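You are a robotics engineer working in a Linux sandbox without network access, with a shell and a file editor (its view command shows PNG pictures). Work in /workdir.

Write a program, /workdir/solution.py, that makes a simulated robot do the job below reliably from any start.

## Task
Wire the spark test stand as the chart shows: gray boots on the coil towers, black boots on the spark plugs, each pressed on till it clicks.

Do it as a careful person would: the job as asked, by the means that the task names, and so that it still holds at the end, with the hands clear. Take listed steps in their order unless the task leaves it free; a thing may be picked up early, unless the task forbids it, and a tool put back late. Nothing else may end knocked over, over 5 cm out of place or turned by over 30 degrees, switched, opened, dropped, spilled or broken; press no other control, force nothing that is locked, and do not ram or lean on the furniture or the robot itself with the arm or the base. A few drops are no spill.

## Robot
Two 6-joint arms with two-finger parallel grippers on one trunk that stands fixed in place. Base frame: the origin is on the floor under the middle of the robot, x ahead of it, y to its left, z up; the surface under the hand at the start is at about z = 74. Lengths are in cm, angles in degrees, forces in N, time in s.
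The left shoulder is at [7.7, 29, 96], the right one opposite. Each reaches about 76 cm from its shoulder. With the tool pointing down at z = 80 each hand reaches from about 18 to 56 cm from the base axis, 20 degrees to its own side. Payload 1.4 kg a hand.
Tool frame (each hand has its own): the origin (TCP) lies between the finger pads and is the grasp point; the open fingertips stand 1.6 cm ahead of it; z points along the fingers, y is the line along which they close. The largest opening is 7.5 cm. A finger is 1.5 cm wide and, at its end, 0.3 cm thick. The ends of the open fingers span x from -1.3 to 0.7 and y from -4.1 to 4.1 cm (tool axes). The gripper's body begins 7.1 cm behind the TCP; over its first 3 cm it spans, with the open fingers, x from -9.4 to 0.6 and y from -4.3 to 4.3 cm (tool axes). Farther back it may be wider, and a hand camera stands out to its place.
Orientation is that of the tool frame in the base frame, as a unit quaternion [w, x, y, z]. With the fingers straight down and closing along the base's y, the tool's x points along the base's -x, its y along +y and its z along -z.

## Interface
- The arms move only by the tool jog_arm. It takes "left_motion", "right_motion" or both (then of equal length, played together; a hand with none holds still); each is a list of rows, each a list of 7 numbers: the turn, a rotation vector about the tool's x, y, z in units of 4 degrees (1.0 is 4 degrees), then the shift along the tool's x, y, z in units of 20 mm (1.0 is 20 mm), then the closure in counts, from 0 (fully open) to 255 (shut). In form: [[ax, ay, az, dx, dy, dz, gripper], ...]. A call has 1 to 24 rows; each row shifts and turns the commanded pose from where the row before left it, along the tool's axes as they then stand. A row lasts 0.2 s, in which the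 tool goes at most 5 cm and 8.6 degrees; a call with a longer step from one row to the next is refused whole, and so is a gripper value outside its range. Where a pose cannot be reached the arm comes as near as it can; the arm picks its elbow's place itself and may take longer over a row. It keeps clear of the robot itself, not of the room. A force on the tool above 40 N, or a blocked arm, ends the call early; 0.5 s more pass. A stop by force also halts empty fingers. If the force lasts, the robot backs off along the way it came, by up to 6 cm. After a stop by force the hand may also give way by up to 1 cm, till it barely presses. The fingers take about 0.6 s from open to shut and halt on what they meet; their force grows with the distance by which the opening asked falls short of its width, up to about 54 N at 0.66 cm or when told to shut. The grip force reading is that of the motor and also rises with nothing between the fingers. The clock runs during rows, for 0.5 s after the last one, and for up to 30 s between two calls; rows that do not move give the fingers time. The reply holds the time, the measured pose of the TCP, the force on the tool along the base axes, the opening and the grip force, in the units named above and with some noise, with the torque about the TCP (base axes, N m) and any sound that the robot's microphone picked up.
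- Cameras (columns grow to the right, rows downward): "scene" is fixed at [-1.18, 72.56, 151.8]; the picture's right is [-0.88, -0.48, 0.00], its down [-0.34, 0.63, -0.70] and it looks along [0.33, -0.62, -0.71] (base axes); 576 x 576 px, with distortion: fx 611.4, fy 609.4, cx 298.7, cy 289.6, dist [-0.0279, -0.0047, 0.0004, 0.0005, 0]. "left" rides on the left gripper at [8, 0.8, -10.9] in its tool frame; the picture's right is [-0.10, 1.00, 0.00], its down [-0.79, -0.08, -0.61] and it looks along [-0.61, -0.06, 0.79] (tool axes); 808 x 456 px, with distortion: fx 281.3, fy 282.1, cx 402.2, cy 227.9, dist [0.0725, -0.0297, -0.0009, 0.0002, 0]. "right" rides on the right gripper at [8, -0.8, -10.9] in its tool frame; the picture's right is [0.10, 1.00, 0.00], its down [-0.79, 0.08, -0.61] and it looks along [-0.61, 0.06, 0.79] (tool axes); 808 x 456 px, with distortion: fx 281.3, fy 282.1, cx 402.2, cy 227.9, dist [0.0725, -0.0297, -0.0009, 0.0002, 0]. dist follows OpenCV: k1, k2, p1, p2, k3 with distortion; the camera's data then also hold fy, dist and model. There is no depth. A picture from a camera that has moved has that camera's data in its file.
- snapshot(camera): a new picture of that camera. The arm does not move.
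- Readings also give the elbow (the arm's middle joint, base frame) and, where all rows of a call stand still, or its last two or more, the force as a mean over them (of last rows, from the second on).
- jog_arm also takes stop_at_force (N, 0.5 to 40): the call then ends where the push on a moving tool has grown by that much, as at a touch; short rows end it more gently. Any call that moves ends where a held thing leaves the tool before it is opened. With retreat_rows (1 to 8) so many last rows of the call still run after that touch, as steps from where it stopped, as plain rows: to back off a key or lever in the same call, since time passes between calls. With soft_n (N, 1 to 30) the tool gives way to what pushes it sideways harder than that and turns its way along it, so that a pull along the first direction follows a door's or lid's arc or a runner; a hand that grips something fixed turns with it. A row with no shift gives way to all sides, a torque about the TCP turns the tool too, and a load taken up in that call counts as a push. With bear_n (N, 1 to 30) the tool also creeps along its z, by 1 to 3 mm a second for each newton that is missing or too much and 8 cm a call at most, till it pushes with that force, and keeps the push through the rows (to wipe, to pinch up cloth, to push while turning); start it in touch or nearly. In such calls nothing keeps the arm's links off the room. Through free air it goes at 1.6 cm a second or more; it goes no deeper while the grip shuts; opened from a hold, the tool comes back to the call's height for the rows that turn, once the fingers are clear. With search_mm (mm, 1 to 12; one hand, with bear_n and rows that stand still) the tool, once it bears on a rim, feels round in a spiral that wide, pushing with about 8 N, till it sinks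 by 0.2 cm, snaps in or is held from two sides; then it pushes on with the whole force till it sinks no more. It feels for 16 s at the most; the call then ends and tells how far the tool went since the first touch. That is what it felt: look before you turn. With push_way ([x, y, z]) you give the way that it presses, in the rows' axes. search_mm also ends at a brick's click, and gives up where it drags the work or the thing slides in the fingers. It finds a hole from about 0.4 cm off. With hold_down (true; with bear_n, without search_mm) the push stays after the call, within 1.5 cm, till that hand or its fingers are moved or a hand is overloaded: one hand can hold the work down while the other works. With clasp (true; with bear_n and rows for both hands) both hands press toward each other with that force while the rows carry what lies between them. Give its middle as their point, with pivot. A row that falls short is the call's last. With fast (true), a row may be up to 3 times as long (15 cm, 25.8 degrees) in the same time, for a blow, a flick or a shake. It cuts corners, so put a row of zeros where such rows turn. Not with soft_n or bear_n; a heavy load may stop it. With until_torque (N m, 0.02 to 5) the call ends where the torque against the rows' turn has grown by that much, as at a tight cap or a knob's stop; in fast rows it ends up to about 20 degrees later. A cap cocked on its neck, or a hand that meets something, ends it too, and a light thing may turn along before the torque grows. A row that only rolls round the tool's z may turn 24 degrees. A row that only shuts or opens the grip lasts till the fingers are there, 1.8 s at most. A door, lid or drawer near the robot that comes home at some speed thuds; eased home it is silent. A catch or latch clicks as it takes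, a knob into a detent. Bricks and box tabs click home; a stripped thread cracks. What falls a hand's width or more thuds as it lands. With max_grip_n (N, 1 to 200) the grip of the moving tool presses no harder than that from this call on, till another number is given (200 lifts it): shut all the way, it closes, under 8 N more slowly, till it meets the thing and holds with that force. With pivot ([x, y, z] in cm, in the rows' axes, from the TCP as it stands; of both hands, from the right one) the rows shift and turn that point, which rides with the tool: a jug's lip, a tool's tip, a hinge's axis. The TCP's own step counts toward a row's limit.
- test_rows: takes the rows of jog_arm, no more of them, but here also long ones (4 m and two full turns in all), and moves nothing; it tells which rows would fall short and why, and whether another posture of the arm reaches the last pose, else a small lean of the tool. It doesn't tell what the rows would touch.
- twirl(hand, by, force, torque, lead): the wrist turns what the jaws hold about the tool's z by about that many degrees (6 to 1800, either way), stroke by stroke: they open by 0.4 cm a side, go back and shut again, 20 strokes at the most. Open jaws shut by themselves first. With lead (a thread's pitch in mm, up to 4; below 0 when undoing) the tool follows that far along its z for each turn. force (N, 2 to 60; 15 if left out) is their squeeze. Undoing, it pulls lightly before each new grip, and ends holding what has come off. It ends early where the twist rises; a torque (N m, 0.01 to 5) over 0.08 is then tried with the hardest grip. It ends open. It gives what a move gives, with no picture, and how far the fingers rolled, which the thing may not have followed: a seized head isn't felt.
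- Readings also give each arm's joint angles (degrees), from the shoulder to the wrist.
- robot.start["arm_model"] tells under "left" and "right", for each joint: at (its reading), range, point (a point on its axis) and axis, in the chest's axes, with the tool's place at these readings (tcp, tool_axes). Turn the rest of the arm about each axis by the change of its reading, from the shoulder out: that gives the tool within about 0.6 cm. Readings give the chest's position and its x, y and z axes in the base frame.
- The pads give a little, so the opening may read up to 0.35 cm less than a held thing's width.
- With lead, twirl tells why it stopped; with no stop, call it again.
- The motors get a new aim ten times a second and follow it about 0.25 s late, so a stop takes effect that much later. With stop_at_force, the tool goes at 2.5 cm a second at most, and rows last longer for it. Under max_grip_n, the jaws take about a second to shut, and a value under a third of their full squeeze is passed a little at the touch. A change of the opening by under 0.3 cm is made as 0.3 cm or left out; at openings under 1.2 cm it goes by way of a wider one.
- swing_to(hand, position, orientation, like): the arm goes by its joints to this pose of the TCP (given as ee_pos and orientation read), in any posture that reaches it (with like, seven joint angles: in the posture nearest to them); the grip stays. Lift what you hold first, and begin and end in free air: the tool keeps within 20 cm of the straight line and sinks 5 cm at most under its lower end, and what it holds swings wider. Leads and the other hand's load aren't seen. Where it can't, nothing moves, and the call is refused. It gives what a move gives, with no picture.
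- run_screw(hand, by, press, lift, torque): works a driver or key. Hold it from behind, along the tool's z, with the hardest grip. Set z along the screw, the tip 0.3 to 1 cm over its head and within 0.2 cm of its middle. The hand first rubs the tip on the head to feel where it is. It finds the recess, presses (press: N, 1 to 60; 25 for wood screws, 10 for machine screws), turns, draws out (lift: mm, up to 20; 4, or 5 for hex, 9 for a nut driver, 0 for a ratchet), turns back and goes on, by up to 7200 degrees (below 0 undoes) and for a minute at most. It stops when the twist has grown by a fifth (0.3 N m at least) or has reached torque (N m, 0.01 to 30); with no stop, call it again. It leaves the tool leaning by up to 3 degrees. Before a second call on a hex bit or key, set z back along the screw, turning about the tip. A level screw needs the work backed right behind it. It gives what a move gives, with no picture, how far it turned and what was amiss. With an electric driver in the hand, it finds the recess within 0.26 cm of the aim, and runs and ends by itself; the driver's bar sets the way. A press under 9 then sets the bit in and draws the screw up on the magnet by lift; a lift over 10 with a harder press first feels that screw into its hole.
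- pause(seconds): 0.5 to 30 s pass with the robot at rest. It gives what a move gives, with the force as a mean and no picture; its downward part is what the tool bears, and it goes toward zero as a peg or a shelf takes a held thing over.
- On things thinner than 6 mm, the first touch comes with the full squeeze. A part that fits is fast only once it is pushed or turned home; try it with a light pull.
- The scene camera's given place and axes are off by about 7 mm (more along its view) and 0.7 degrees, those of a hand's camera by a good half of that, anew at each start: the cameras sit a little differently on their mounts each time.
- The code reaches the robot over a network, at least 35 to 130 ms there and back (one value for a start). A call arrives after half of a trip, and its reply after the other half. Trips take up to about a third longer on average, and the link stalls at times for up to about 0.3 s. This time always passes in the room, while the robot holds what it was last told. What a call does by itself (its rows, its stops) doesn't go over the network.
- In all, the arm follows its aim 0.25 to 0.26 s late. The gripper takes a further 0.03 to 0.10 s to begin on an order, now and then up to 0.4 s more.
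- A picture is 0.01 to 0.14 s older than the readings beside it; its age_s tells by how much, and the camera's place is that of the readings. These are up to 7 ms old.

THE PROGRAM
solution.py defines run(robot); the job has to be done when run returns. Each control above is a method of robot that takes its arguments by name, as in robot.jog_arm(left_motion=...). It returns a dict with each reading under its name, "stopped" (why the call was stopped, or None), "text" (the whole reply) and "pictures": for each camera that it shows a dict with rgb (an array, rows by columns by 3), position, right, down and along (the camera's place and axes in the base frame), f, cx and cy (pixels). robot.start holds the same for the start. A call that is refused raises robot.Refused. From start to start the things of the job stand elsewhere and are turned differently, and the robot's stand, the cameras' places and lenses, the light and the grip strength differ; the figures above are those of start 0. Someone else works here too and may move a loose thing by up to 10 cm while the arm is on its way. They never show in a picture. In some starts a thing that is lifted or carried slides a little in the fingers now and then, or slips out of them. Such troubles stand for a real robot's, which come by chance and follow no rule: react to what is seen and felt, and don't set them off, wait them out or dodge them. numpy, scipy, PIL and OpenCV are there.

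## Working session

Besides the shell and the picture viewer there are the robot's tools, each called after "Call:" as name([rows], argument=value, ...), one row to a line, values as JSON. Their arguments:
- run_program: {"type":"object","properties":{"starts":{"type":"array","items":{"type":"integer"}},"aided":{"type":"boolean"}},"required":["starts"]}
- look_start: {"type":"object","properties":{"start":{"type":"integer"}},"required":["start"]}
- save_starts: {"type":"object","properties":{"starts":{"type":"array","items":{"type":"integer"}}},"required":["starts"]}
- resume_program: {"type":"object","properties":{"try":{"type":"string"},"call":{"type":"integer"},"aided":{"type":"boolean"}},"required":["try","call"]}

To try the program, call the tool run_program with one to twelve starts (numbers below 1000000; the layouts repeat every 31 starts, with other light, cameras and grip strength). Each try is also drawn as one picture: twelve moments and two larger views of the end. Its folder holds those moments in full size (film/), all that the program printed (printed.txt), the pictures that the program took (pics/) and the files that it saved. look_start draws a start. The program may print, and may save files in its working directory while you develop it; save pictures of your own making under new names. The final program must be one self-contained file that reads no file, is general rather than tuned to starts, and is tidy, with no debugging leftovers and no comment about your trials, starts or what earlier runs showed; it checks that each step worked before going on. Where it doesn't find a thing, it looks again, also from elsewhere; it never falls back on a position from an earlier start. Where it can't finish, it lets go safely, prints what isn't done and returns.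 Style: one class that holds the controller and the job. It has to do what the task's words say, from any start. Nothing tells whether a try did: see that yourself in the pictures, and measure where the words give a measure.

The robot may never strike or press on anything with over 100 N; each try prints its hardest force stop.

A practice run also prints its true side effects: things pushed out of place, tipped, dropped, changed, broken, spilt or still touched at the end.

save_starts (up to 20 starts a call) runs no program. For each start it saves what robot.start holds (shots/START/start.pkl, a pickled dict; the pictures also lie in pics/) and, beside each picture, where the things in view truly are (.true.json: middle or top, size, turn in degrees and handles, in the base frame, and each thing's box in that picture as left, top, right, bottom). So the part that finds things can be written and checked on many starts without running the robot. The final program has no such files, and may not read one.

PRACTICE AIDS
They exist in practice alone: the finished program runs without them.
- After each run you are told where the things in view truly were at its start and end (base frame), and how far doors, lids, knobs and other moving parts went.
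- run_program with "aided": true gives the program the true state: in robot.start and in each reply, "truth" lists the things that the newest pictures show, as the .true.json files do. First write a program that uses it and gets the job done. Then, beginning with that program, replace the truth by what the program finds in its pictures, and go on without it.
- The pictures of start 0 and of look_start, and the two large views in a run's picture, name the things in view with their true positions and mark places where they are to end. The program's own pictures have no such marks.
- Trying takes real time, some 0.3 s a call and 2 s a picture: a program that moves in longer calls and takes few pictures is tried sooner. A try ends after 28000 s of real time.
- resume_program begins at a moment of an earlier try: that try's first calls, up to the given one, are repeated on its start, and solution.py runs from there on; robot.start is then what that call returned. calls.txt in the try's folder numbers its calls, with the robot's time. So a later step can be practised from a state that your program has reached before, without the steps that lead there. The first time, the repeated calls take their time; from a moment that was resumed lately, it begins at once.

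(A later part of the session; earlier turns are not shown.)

View /workdir/dev/z.png

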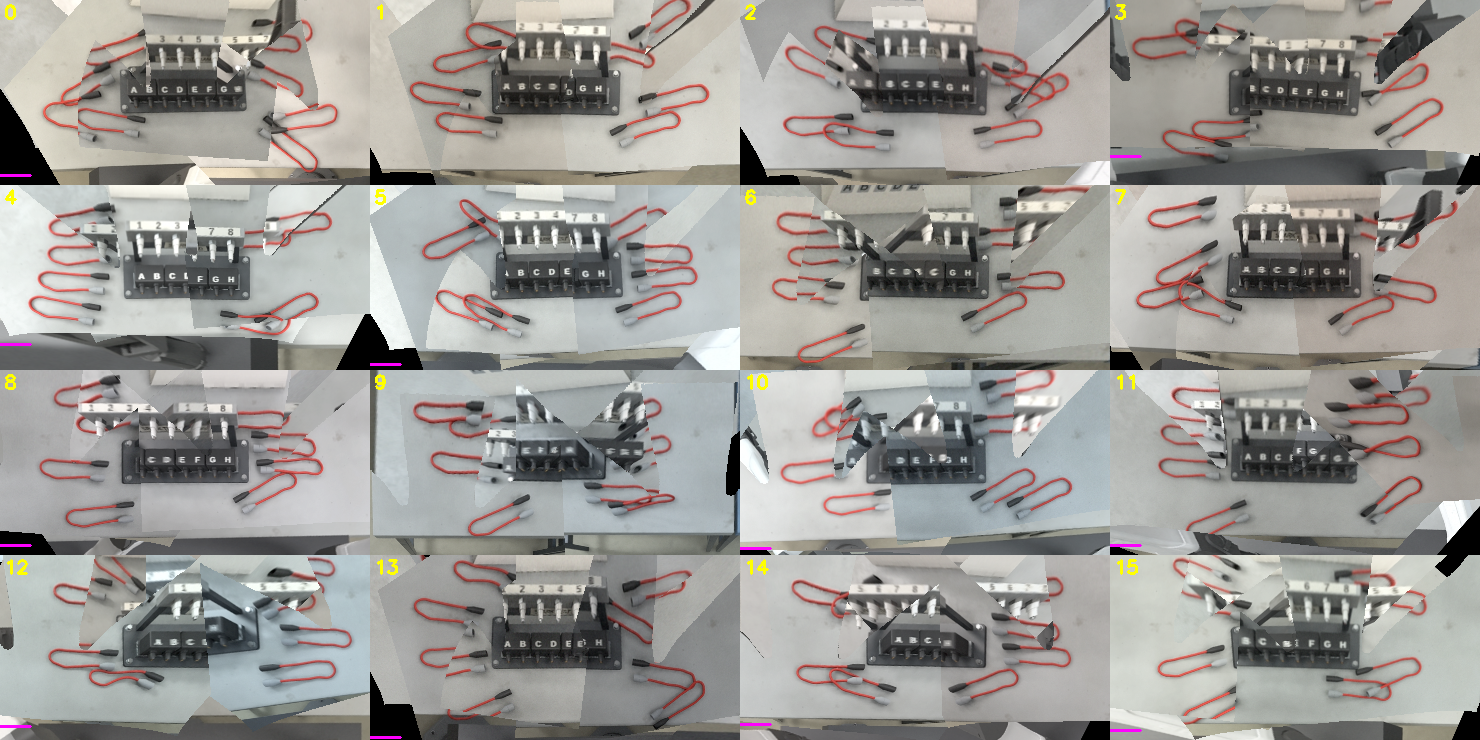

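View /workdir/dev/z2.png

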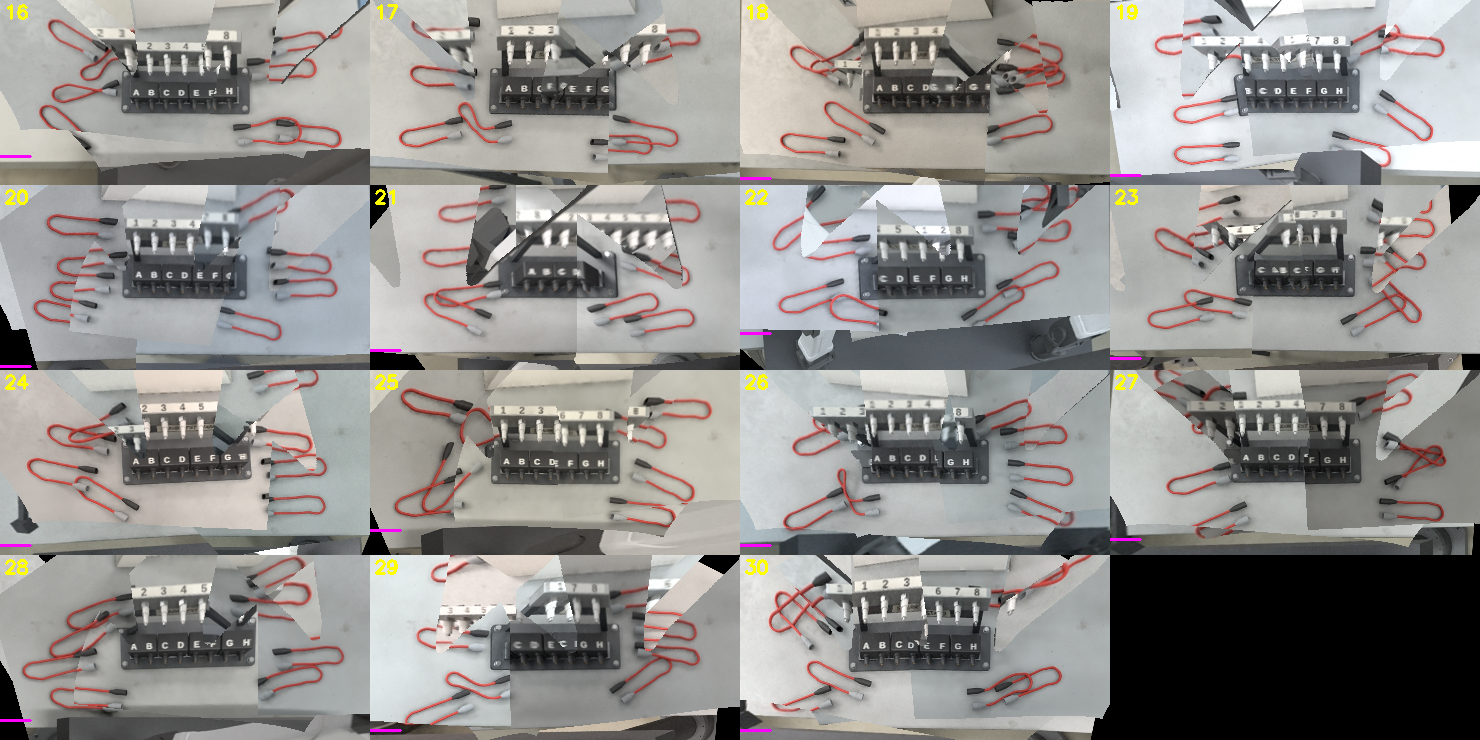

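```bash
cd /workdir; ls; wc -l src/*.py dev/*.py; cat mk.sh; cat src/a_head.py src/b_vision.py src/c_arm.py src/d_hand.py
```

```text
dev
mk.sh
old
pics
runs
shots
solution.py
src
start0
    56 src/a_head.py
   259 src/b_vision.py
    83 src/c_arm.py
    65 src/d_hand.py
    87 src/e_stand.py
   234 src/f_boots.py
    61 src/g_calib.py
   123 src/h_space.py
   451 src/j_job.py
    41 dev/arm0.py
    33 dev/ba0.py
    61 dev/ba1.py
    45 dev/base.py
    18 dev/e1.py
    15 dev/e2.py
    10 dev/e3.py
    11 dev/e4.py
    20 dev/e5.py
    13 dev/e6.py
    19 dev/e7.py
    18 dev/e8.py
    20 dev/e9.py
    26 dev/fing0.py
    50 dev/fing1.py
    44 dev/fing2.py
    16 dev/geo.py
    28 dev/lg.py
    23 dev/lib.py
    19 dev/mock.py
    11 dev/mont.py
    47 dev/stand_fit.py
     8 dev/t1.py
    13 dev/t10.py
    16 dev/t11.py
    17 dev/t12.py
     3 dev/t13.py
    15 dev/t14.py
    20 dev/t15.py
    31 dev/t16.py
    22 dev/t17.py
    35 dev/t18.py
    25 dev/t19.py
     5 dev/t2.py
    26 dev/t20.py
    25 dev/t21.py
    12 dev/t22.py
    21 dev/t23.py
    19 dev/t24.py
    20 dev/t3.py
    12 dev/t4.py
    24 dev/t5.py
    31 dev/t6.py
     4 dev/t7.py
     9 dev/t8.py
     7 dev/t9.py
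    11 dev/view.py
    22 dev/vv.py
   102 dev/wrap.py
    14 dev/zoom.py
  2576 total
#!/bin/bash
# mk.sh STOP [RESUME]
cd /workdir; cat src/*.py dev/wrap.py > solution.py; echo "STOP = ${1:-99}; RESUME = '${2}'" >> solution.py; python -c "import ast;ast.parse(open('solution.py').read())"
import itertools
from copy import copy
from types import SimpleNamespace

import cv2
import numpy as np
from scipy.spatial.transform import Rotation

cv2.setNumThreads(1)
X, Y, Z = np.eye(3)
TABLE = 74.0


# ---------------------------------------------------------------- geometry

def unit(v):
    v = np.asarray(v, float)
    return v / np.maximum(np.linalg.norm(v, axis=-1, keepdims=True), 1e-12)


def turn(vector):
    """Rotation matrix of a rotation vector in radians."""
    return cv2.Rodrigues(np.asarray(vector, float))[0]


def turn_of(matrix):
    return Rotation.from_matrix(matrix).as_rotvec()


def frame(rotation=np.eye(3), origin=(0, 0, 0)):
    pose = np.tile(np.eye(4), np.broadcast_shapes(np.shape(rotation)[:-2], np.shape(origin)[:-1]) + (1, 1))
    pose[..., :3, :3], pose[..., :3, 3] = rotation, origin
    return pose


def inverse(pose):
    return frame(pose[:3, :3].T, -pose[:3, :3].T @ pose[:3, 3])


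def apply(pose, points):
    return np.asarray(points, float) @ pose[:3, :3].T + pose[:3, 3]


def nudge(step):
    """Small motion: rotation vector, then shift."""
    return frame(turn(step[:3]), step[3:6])


def step_of(pose):
    return np.r_[turn_of(pose[:3, :3]), pose[:3, 3]]


def across(axis):
    """Two unit vectors square to an axis; the first one is level."""
    first = unit(np.cross(Z if abs(axis[2]) < 0.99 else X, axis))
    return first, np.cross(axis, first)


# ------------------------------------------------------------------ vision

TABLE_SHADE = 0.65


def view_of(picture):
    """A picture with its lens, the camera's pose and maps of lightness and of the leads' red."""
    left, _, right = np.linalg.svd(np.array([picture[k] for k in ("right", "down", "along")], float).T)
    red, green, blue = np.moveaxis(cv2.GaussianBlur(np.asarray(picture["rgb"], np.float32), (0, 0), 0.6), 2, 0)
    excess = np.minimum((red - 2 * green + blue) / (red + 25), (red - blue) / (red + 25))
    redness = np.clip(excess / 0.5, 0, 1)
    return SimpleNamespace(
        focal=np.array([picture["f"], picture.get("fy", picture["f"])], float),
        centre=np.array([picture["cx"], picture["cy"]], float),
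        dist=np.asarray(picture.get("dist", np.zeros(5)), float),
        pose=frame(left @ right, picture["position"]),
        light=(red + green + blue) / 3, tint=np.maximum(red - (green + blue) / 2, 0), redness=redness,
        red=redness > 0.5, hidden=np.zeros(red.shape, bool))


def to_pixels(view, local):
    """Pixels of points given in the camera's own frame; far outside if they are behind it."""
    depth = local[..., 2:]
    flat = local[..., :2] / np.maximum(depth, 1e-3)
    x, y = flat[..., 0], flat[..., 1]
    rr = np.minimum(x * x + y * y, 2.9)
    k1, k2, p1, p2, k3 = view.dist
    gain = 1 + rr * (k1 + rr * (k2 + rr * k3))
    bent = np.stack([x * gain + 2 * p1 * x * y + p2 * (rr + 2 * x * x),
                     y * gain + 2 * p2 * x * y + p1 * (rr + 2 * y * y)], axis=-1)
    return np.where(depth > 0.3, np.clip(bent, -9, 9) * view.focal + view.centre, -9999.0)


def project(view, points):
    return to_pixels(view, (np.asarray(points, float) - view.pose[:3, 3]) @ view.pose[:3, :3])


def rays_of(view, pixels):
    """Unit rays through pixels, in the frame that the view's pose refers to."""
    pixels = np.asarray(pixels, float)
    local = np.concatenate([(pixels - view.centre) / view.focal, np.ones(pixels.shape[:-1] + (1,))], axis=-1)
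    for _ in range(8):
        local[..., :2] += (pixels - to_pixels(view, local)) / view.focal
    return unit(local) @ view.pose[:3, :3].T


def at_height(view, pixels, height):
    rays, eye = rays_of(view, pixels), view.pose[:3, 3]
    return eye + rays * ((height - eye[2]) / np.minimum(rays[..., 2:], -1e-3))


def sample(image, pixels):
    spots = np.asarray(pixels, np.float32).reshape(-1, 2)
    padded = np.zeros((-(-max(len(spots), 1) // 1024) * 1024, 2), np.float32)
    padded[:len(spots)] = spots
    values = cv2.remap(image, padded.reshape(-1, 1024, 2), None, cv2.INTER_LINEAR, borderMode=cv2.BORDER_REPLICATE)
    return values.reshape((-1,) + image.shape[2:])[:len(spots)].reshape(pixels.shape[:-1] + image.shape[2:])


def flagged(mask, pixels):
    """Whether pixels lie on a mask or outside the picture."""
    column, row = np.moveaxis(np.rint(pixels).astype(int), -1, 0)
    rows, columns = mask.shape
    outside = (column < 2) | (row < 2) | (column >= columns - 2) | (row >= rows - 2)
    return outside | mask[np.clip(row, 0, rows - 1), np.clip(column, 0, columns - 1)]


def grown(mask, pixels):
    kernel = cv2.getStructuringElement(cv2.MORPH_ELLIPSE, (2 * pixels + 1,) * 2)
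    return cv2.dilate(mask.astype(np.uint8), kernel) > 0


def covered(view, solids):
    """Mask of convex solids, each given by its corners, that lie before the camera."""
    mask = np.zeros(view.light.shape, np.uint8)
    for solid in solids:
        pixels = project(view, np.reshape(solid, (-1, 3)))
        pixels = pixels[pixels[:, 0] > -9000]
        if len(pixels) > 2:
            cv2.fillConvexPoly(mask, cv2.convexHull(np.rint(pixels).astype(np.int32)), 1)
    return mask > 0


# A model is a set of boxes and cones, each with a shade from 0 (black) to 1 (white).

def add_box(model, x, y, z, shade, edges=True):
    model.boxes.append((np.array([x[0], y[0], z[0]]), np.array([x[1], y[1], z[1]]), shade, edges))


def add_turned(model, origin, axis, profile, shade, edges=True):
    for (s0, r0), (s1, r1) in zip(profile, profile[1:]):
        if s1 > s0:
            model.cones.append((np.asarray(origin) + s0 * axis, axis, s1 - s0, r0, r1, shade, edges))


def cast(model, eye, rays):
    """Distance to, and shade of, what each ray meets first; the table's shade where it meets nothing."""
    rays = rays.astype(np.float32)
    low, high, box_shades, _ = map(np.array, zip(*model.boxes))
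    slope = 1 / np.where(np.abs(rays) < 1e-9, 1e-9, rays)
    near, far = np.full((2, len(rays), len(low)), [[[0.0]], [[1e3]]], np.float32)
    for k in range(3):
        ends = [np.outer(slope[:, k], (side[:, k] - eye[k]).astype(np.float32)) for side in (low, high)]
        near, far = np.maximum(near, np.minimum(*ends)), np.minimum(far, np.maximum(*ends))

    base, axis, length, r0, r1, cone_shades, _ = map(np.array, zip(*model.cones))
    middle = base + axis * length[:, None] / 2 - eye
    bound = np.maximum(r0, r1) ** 2 + length ** 2 / 4
    ray, k = np.nonzero((middle ** 2).sum(1) - (rays @ middle.T) ** 2 < bound)
    offset, way = eye - base[k], rays[ray].astype(float)
    s, ds = (offset * axis[k]).sum(1), (way * axis[k]).sum(1) + 1e-12
    taper = ((r1 - r0) / length)[k]
    radius = r0[k] + taper * s
    a = 1 - ds ** 2 * (1 + taper ** 2)
    b = (offset * way).sum(1) - s * ds - radius * taper * ds
    c = (offset ** 2).sum(1) - s ** 2 - radius ** 2
    enter, leave = np.sort([-s / ds, (length[k] - s) / ds], axis=0)
    wall = (-b - np.sqrt(np.maximum(b * b - a * c, 0))) / a
    hit = np.where((b * b > a * c) & (wall > enter) & (wall < leave), wall, 2e3)
    hit = np.where(a * enter ** 2 + 2 * b * enter + c < 0, enter, hit)
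    cones = np.full((len(rays), len(base)), 2e3, np.float32)
    cones[ray, k] = np.where(hit > 0, hit, 2e3)

    reach = np.hstack([np.full((len(rays), 1), 1e3, np.float32), np.where(near < far, near, 2e3), cones])
    first = reach.argmin(axis=1)
    return reach[np.arange(len(rays)), first], np.r_[TABLE_SHADE, box_shades, cone_shades][first]


def turned_edges(eye, base, axis, length, r0, r1, along=3, around=10):
    """For each cone: points and tangents on its two outlines, then on its two rims."""
    offset = eye - base
    s = (offset * axis).sum(1)
    flat = offset - s[:, None] * axis
    toward = unit(flat)
    aside = np.cross(axis, toward)
    cosine = np.clip((r0 + (r1 - r0) / length * s) / (np.linalg.norm(flat, axis=1) + 1e-9), -1, 1)[:, None]
    share = ((np.arange(along) + 0.5) / along)[None, :, None]
    angle = ((np.arange(around) + 0.5) * 2 * np.pi / around)[None, :, None]
    tip = base + axis * length[:, None]
    points, tangents = [], []
    for sign in (1, -1):
        radial = cosine * toward + sign * np.sqrt(1 - cosine ** 2) * aside
        start, end = base + r0[:, None] * radial, tip + r1[:, None] * radial
        points.append(start[:, None] + share * (end - start)[:, None])
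        tangents.append(np.repeat(unit(end - start)[:, None], along, axis=1))
    for middle, radius in ((base, r0), (tip, r1)):
        radial = np.cos(angle) * toward[:, None] + np.sin(angle) * aside[:, None]
        points.append(middle[:, None] + radius[:, None, None] * radial)
        tangents.append(np.cross(axis[:, None], radial))
    return np.concatenate(points, axis=1), np.concatenate(tangents, axis=1)


def edges_of(model, eye):
    """Points and tangents along all edges and outlines as seen from the eye, hidden or not."""
    outline = turned_edges(eye, *map(np.array, zip(*(cone[:5] for cone in model.cones if cone[6]))))
    points, tangents = [outline[0].reshape(-1, 3)], [outline[1].reshape(-1, 3)]
    for (low, high, _, drawn), k in itertools.product(model.boxes, range(3)):
        if drawn and high[k] - low[k] > 1.5:
            count, i, j = int(1.5 * (high[k] - low[k] - 0.77)), (k + 1) % 3, (k + 2) % 3
            for u, v in itertools.product((low[i], high[i]), (low[j], high[j])):
                line = np.zeros((count, 3))
                line[:, k], line[:, i], line[:, j] = np.linspace(low[k] + 0.6, high[k] - 0.6, count), u, v
                points.append(line)
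                tangents.append(np.tile(np.eye(3)[k], (count, 1)))
    return np.vstack(points), np.vstack(tangents)


def normals_in(view, points, tangents):
    """Pixels of edge points and the edges' unit normals in the picture."""
    pixels = project(view, points)
    way = unit(project(view, points + 0.02 * tangents) - pixels)
    return pixels, np.stack([-way[:, 1], way[:, 0]], axis=1)


def clear_edges(view, model, blocked):
    """The model's edges that show with contrast: their points, tangents and signs."""
    eye = view.pose[:3, 3]
    points, tangents = edges_of(model, eye)
    pixels, normals = normals_in(view, points, tangents)
    index = np.flatnonzero(~flagged(blocked, pixels))
    distance = np.linalg.norm(points[index] - eye, axis=1)
    index = index[cast(model, eye, unit(points[index] - eye))[0] > distance - 0.25]
    beside = pixels[index, None] + np.array([-2.2, -0.5, 0.5, 2.2])[:, None] * normals[index, None]
    shade = cast(model, eye, rays_of(view, beside).reshape(-1, 3))[1].reshape(-1, 4)
    inner, outer = shade[:, 2] - shade[:, 1], shade[:, 3] - shade[:, 0]
    keep = (np.abs(inner) > 0.21) & (outer * np.sign(inner) > 0.21)
    return points[index[keep]], tangents[index[keep]], np.sign(inner[keep])


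def edge_peaks(image, pixels, normals, signs, span, blocked, least=0.03):
    """Offsets and strengths (0 to 1) of edges along each normal; a sign of 0 takes either contrast."""
    offsets = np.arange(-span - 1, span + 1.01, 0.5)
    spots = pixels[:, None] + offsets[:, None] * normals[:, None]
    sideways = np.stack([normals[:, 1], -normals[:, 0]], axis=1)[:, None]
    level = sum(sample(image, spots + k * sideways) for k in (-1, 0, 1)) / 3
    rise = level[:, 4:] - level[:, :-4]
    slope = np.where(signs[:, None] == 0, np.abs(rise), rise * signs[:, None])
    contrast = np.where(flagged(blocked, spots[:, 2:-2]), 0, slope / (level[:, 4:] + level[:, :-4] + 20))[:, 1:-1]
    before, here, after = slope[:, :-2], slope[:, 1:-1], slope[:, 2:]
    peak = (here >= before) & (here > after) & (contrast > least)
    shift = 0.25 * (before - after) / np.minimum(before - 2 * here + after, -1e-6)
    strength = np.where(peak, np.tanh(contrast / (4 * least)), 0)
    best = np.argsort(-strength, axis=1)[:, :8]
    return (np.take_along_axis(offsets[3:-3] + np.clip(shift, -0.5, 0.5), best, axis=1),
            np.take_along_axis(strength, best, axis=1))


def settle(jacobian, places, strength, widths, prior, pull, step):
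    """Parameter step that brings edges onto peaks, by softly matching them at shrinking widths.

    prior is the information matrix and pull the step that it favours. Returns the step, the
    information that the edges give, and each edge's weight.
    """
    for width in widths:
        miss = places - (jacobian @ step)[:, None]
        belief = strength * np.exp(-0.5 * (miss / width) ** 2)
        total = belief.sum(axis=1)
        weight = total / (total + 0.15)
        aim = (belief * places).sum(axis=1) / np.maximum(total, 1e-9)
        scaled = jacobian.T * (weight / (width + 0.4) ** 2)
        step = np.linalg.solve(scaled @ jacobian + prior, scaled @ aim + prior @ pull)
    return step, scaled @ jacobian, weight


def motion_jacobian(view, pose, points, normals):
    """How far edge points move along their normals as they are nudged with a pose, in its own axes."""
    local, pixels = apply(inverse(pose), points), project(view, points)
    return np.stack([((project(view, apply(pose @ nudge(1e-4 * e), local)) - pixels) * normals).sum(1) / 1e-4
                     for e in np.eye(6)], axis=1)


def track(view, model, blocked, span, expected, covariance):
    """Refine the view's pose on the model's edges, given the pose that is expected and how surely.

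    Returns the share of edges found, their number and the information that they give.
    """
    prior = np.linalg.inv(covariance)
    result = 0.0, 0, np.zeros((6, 6))
    for reach in (span, 4):
        points, tangents, signs = clear_edges(view, model, blocked)
        if len(points) < 25:
            break
        pixels, normals = normals_in(view, points, tangents)
        jacobian = -motion_jacobian(view, view.pose, points, normals)
        places, strength = edge_peaks(view.light, pixels, normals, signs, reach, blocked)
        start, widths = np.zeros(6), (1.2, 1.2, 0.9, 0.7, 0.7, 0.6, 0.6)
        if reach > 4:
            grid = np.arange(-0.7 * reach, 0.71 * reach, 1.4) / view.focal[0]
            steps = np.array([(a, b, 0, 0, 0, 0) for a in grid for b in grid])
            miss = places[None].astype(np.float32) - (steps @ jacobian.T)[:, :, None].astype(np.float32)
            start = steps[(strength * (np.abs(miss) < 2)).max(axis=2).sum(axis=1).argmax()]
            widths = (3, 3, 2.2, 2.2, 1.6, 1.6, 1.2, 1.2, 0.9, 0.9)
        pull = step_of(inverse(view.pose) @ expected)
        step, information, weight = settle(jacobian, places, strength, widths, prior, pull, start)
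        view.pose = view.pose @ nudge(step)
        result = float((weight > 0.5).mean()), int((weight > 0.5).sum()), information
    return result


# --------------------------------------------------------------- kinematics

HANDS = {"left": 1, "right": -1}
DOWN = np.diag([-1.0, 1.0, -1.0])
BASE = np.array([6.0, 30.0, 96.0])
WRIST = np.array([-4.42, 0.0, -16.62])
SHOULDER, UPPER_ARM, FOREARM, LINK, CROOK = 2.0, 26.4, 25.22, 7.4, np.radians(13.76)
STIFFNESS = 100 * np.array([400, 600, 600, 24, 15, 10.0])  # N cm per rad
LIMITS = np.radians([[-148, 173], [-88, 118], [2, 175], [-88, 88], [2, 178], [-118, 118]])


def about(axis, angles):
    """Rotation matrices about a coordinate axis (0, 1 or 2), for any array of angles."""
    angles = np.asarray(angles, float)
    i, j = (axis + 1) % 3, (axis + 2) % 3
    matrices = np.zeros(angles.shape + (3, 3))
    matrices[..., axis, axis] = 1
    matrices[..., i, i] = matrices[..., j, j] = np.cos(angles)
    matrices[..., j, i], matrices[..., i, j] = np.sin(angles), -np.sin(angles)
    return matrices


def attitude(yaw=0.0, pitch=0.0, roll=0.0):
    """Tool axes: fingers down, tipped ahead by pitch, leant about the heading by roll (degrees)."""
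    return about(2, np.radians(yaw)) @ about(0, np.radians(roll)) @ about(1, -np.radians(pitch)) @ DOWN


def mirrored(hand, poses):
    """The right arm is the mirror image of the left one."""
    flip = np.array([1, HANDS[hand], 1, 1])
    return poses * flip * flip[:, None]


def joints_for(hand, poses, errors=0.0):
    """Joint readings for tool poses, and how far (rad) they stay from a limit; negative out of reach."""
    poses = mirrored(hand, poses)
    wrist = poses[..., :3, 3] + poses[..., :3, :3] @ WRIST - BASE
    azimuth = np.arctan2(wrist[..., 1], wrist[..., 0])
    local = about(2, -azimuth) @ poses[..., :3, :3] @ DOWN
    dip = np.arctan2(local[..., 0, 2], local[..., 2, 2])
    out = np.hypot(wrist[..., 0], wrist[..., 1]) - SHOULDER + LINK * np.sin(dip)
    up = wrist[..., 2] + LINK * np.cos(dip)
    cosine = (out ** 2 + up ** 2 - UPPER_ARM ** 2 - FOREARM ** 2) / (2 * UPPER_ARM * FOREARM)
    bend = np.arccos(np.clip(cosine, -1, 1))
    lift = np.arctan2(out, up) - np.arctan2(FOREARM * np.sin(bend), UPPER_ARM + FOREARM * np.cos(bend))
    joints = np.stack([-azimuth, lift, bend + CROOK, np.pi + dip - lift - bend - CROOK,
                       np.arccos(np.clip(local[..., 1, 2], -1, 1)),
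                       np.arctan2(local[..., 1, 0], local[..., 1, 1])], axis=-1) - errors
    room = np.minimum(joints - LIMITS[:, 0], LIMITS[:, 1] - joints).min(axis=-1)
    return joints, np.minimum(room, 3 * (0.97 - cosine))


def chain(hand, joints):
    """Tool pose for joint angles, with each joint's axis and a point on it."""
    heading = about(2, -joints[0])
    slopes = np.cumsum(joints[1:4]) - [0, CROOK, 0]
    links = np.array([UPPER_ARM, FOREARM, LINK])[:, None] * np.stack([np.sin(slopes), 0 * slopes, np.cos(slopes)], 1)
    knees = BASE + np.cumsum(np.vstack([SHOULDER * X, links]), axis=0) @ heading.T
    dipped = heading @ about(1, slopes[2] - np.pi)
    leant = dipped @ about(0, joints[4] - np.pi / 2)
    axes = leant @ about(2, joints[5]) @ DOWN
    flip = np.array([1, HANDS[hand], 1])
    spins = np.array([-Z, heading[:, 1], heading[:, 1], heading[:, 1], dipped[:, 0], leant[:, 2]])
    return (mirrored(hand, frame(axes, knees[3] - axes @ WRIST)), spins * flip * HANDS[hand],
            np.vstack([BASE, knees, knees[3]]) * flip)


def yielding(hand, joints, point, force):
    """How far the soft joints must be commanded beyond their angles to exert a force at a point."""
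    _, spins, origins = chain(hand, joints)
    return np.cross(spins, point - origins) @ force / STIFFNESS


def joint_path(hand, stops, stride):
    """Joint angles from stop to stop, in steps that shift the tool by a stride at most."""
    path = []
    for start, end in zip(stops, stops[1:]):
        gap = step_of(inverse(chain(hand, start)[0]) @ chain(hand, end)[0])
        count = max(1.25 * np.linalg.norm(gap[3:]) / stride, np.linalg.norm(gap[:3]) / 0.11, abs(end - start).max() / 0.11)
        path += list(np.linspace(start, end, int(count) + 2)[1:])
    return path


# -------------------------------------------------------------------- hand

FINGER_BACK = 0.68
FINGER = np.array([[1.36, -0.87, 0.25], [-1.38, -3.0, 0.75], [-5.3, -7.1, 2.45], [-7.1, -9.4, 2.45]])  # z, x, thickness


def finger_corners(gap, side):
    """Corners of a finger's cross-sections, from the tip to the root."""
    return np.array([[(x, side * (gap / 2 + y), z) for x in (FINGER_BACK, front) for y in (0, thickness)]
                     for z, front, thickness in FINGER])


def hand_mask(view, gap):
    """Where the hand shows in its own camera; the view's pose is in the tool frame."""
    solids = [np.array(list(itertools.product((-9.4, 0.8), (-4.5, 4.5), (-10.0, -6.2))))]
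    for side in (1, -1):
        corners = finger_corners(gap, side)
        solids += [corners[:2], corners[1:]]
    return covered(view, solids)


def finger_edges(view, gap):
    """Points on the fingers' outlines, their pixels, normals and the signs of their contrast."""
    outer = [(FINGER_BACK, 0.25, 1.36), (FINGER_BACK, 0.754, -1.38), (FINGER_BACK, 1.72, -3.67)]
    tip = [(FINGER_BACK, 0, 1.36), (FINGER_BACK, 0.25, 1.36)]
    inner = [(-0.87, 0.01, 1.31), (-2.59, 0.07, -0.7), (-4.17, 0.14, -3.3)]
    lines = [(outer, (14, 22), -Y), (tip, (3,), -Z), (inner, (8, 10), Y)]
    points, tangents, inward = [], [], []
    for side, (line, counts, way) in itertools.product((1, -1), lines):
        line = (np.array(line) + [0, gap / 2, 0]) * [1, side, 1]
        for start, end, count in zip(line, line[1:], counts):
            points.append(start + np.linspace(0.15, 0.85, count)[:, None] * (end - start))
            tangents.append(np.tile(unit(end - start), (count, 1)))
            inward.append(np.tile(way * [1, side, 1], (count, 1)))
    points = np.vstack(points)
    pixels, normals = normals_in(view, points, np.vstack(tangents))
    return points, pixels, normals, -np.sign(((project(view, points + 0.05 * np.vstack(inward)) - pixels) * normals).sum(1))


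def find_mount(shots, nominal):
    """The camera's true place on the tool, from the fingers' outlines in (view, gap) pairs."""
    shifts = np.array(list(itertools.product(*(np.arange(-r, r + 0.01, r / 11) for r in (1.2, 1.2, 2.2)))))
    score = 0
    for view, gap in shots:
        view.pose = nominal
        points, _, normals, signs = (part[::3] for part in finger_edges(view, gap))
        level = cv2.GaussianBlur(np.log(view.light + 15), (0, 0), 1.5)
        slope = np.dstack([cv2.Sobel(level, cv2.CV_32F, 1, 0), cv2.Sobel(level, cv2.CV_32F, 0, 1)])
        pixels = to_pixels(view, apply(inverse(nominal), points)[None] - shifts[:, None])
        score = score + np.tanh((sample(slope, pixels) * normals).sum(2) * signs).sum(1)
    mount = nominal @ frame(origin=shifts[score.argmax()])
    prior = np.diag(np.repeat((0.006, 0.6), 3) ** -2.0)
    for reach in (5, 3):
        parts = []
        for view, gap in shots:
            view.pose = mount
            points, pixels, normals, signs = finger_edges(view, gap)
            parts.append((-motion_jacobian(view, mount, points, normals),
                          *edge_peaks(view.light, pixels, normals, signs, reach, view.red)))
        step, _, weight = settle(*map(np.vstack, zip(*parts)), (2, 2, 1.5, 1, 1, 0.7, 0.7), prior,
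                                 step_of(inverse(mount) @ nominal), np.zeros(6))
        mount = mount @ nudge(step)
    return mount, float((weight > 0.5).mean())
```

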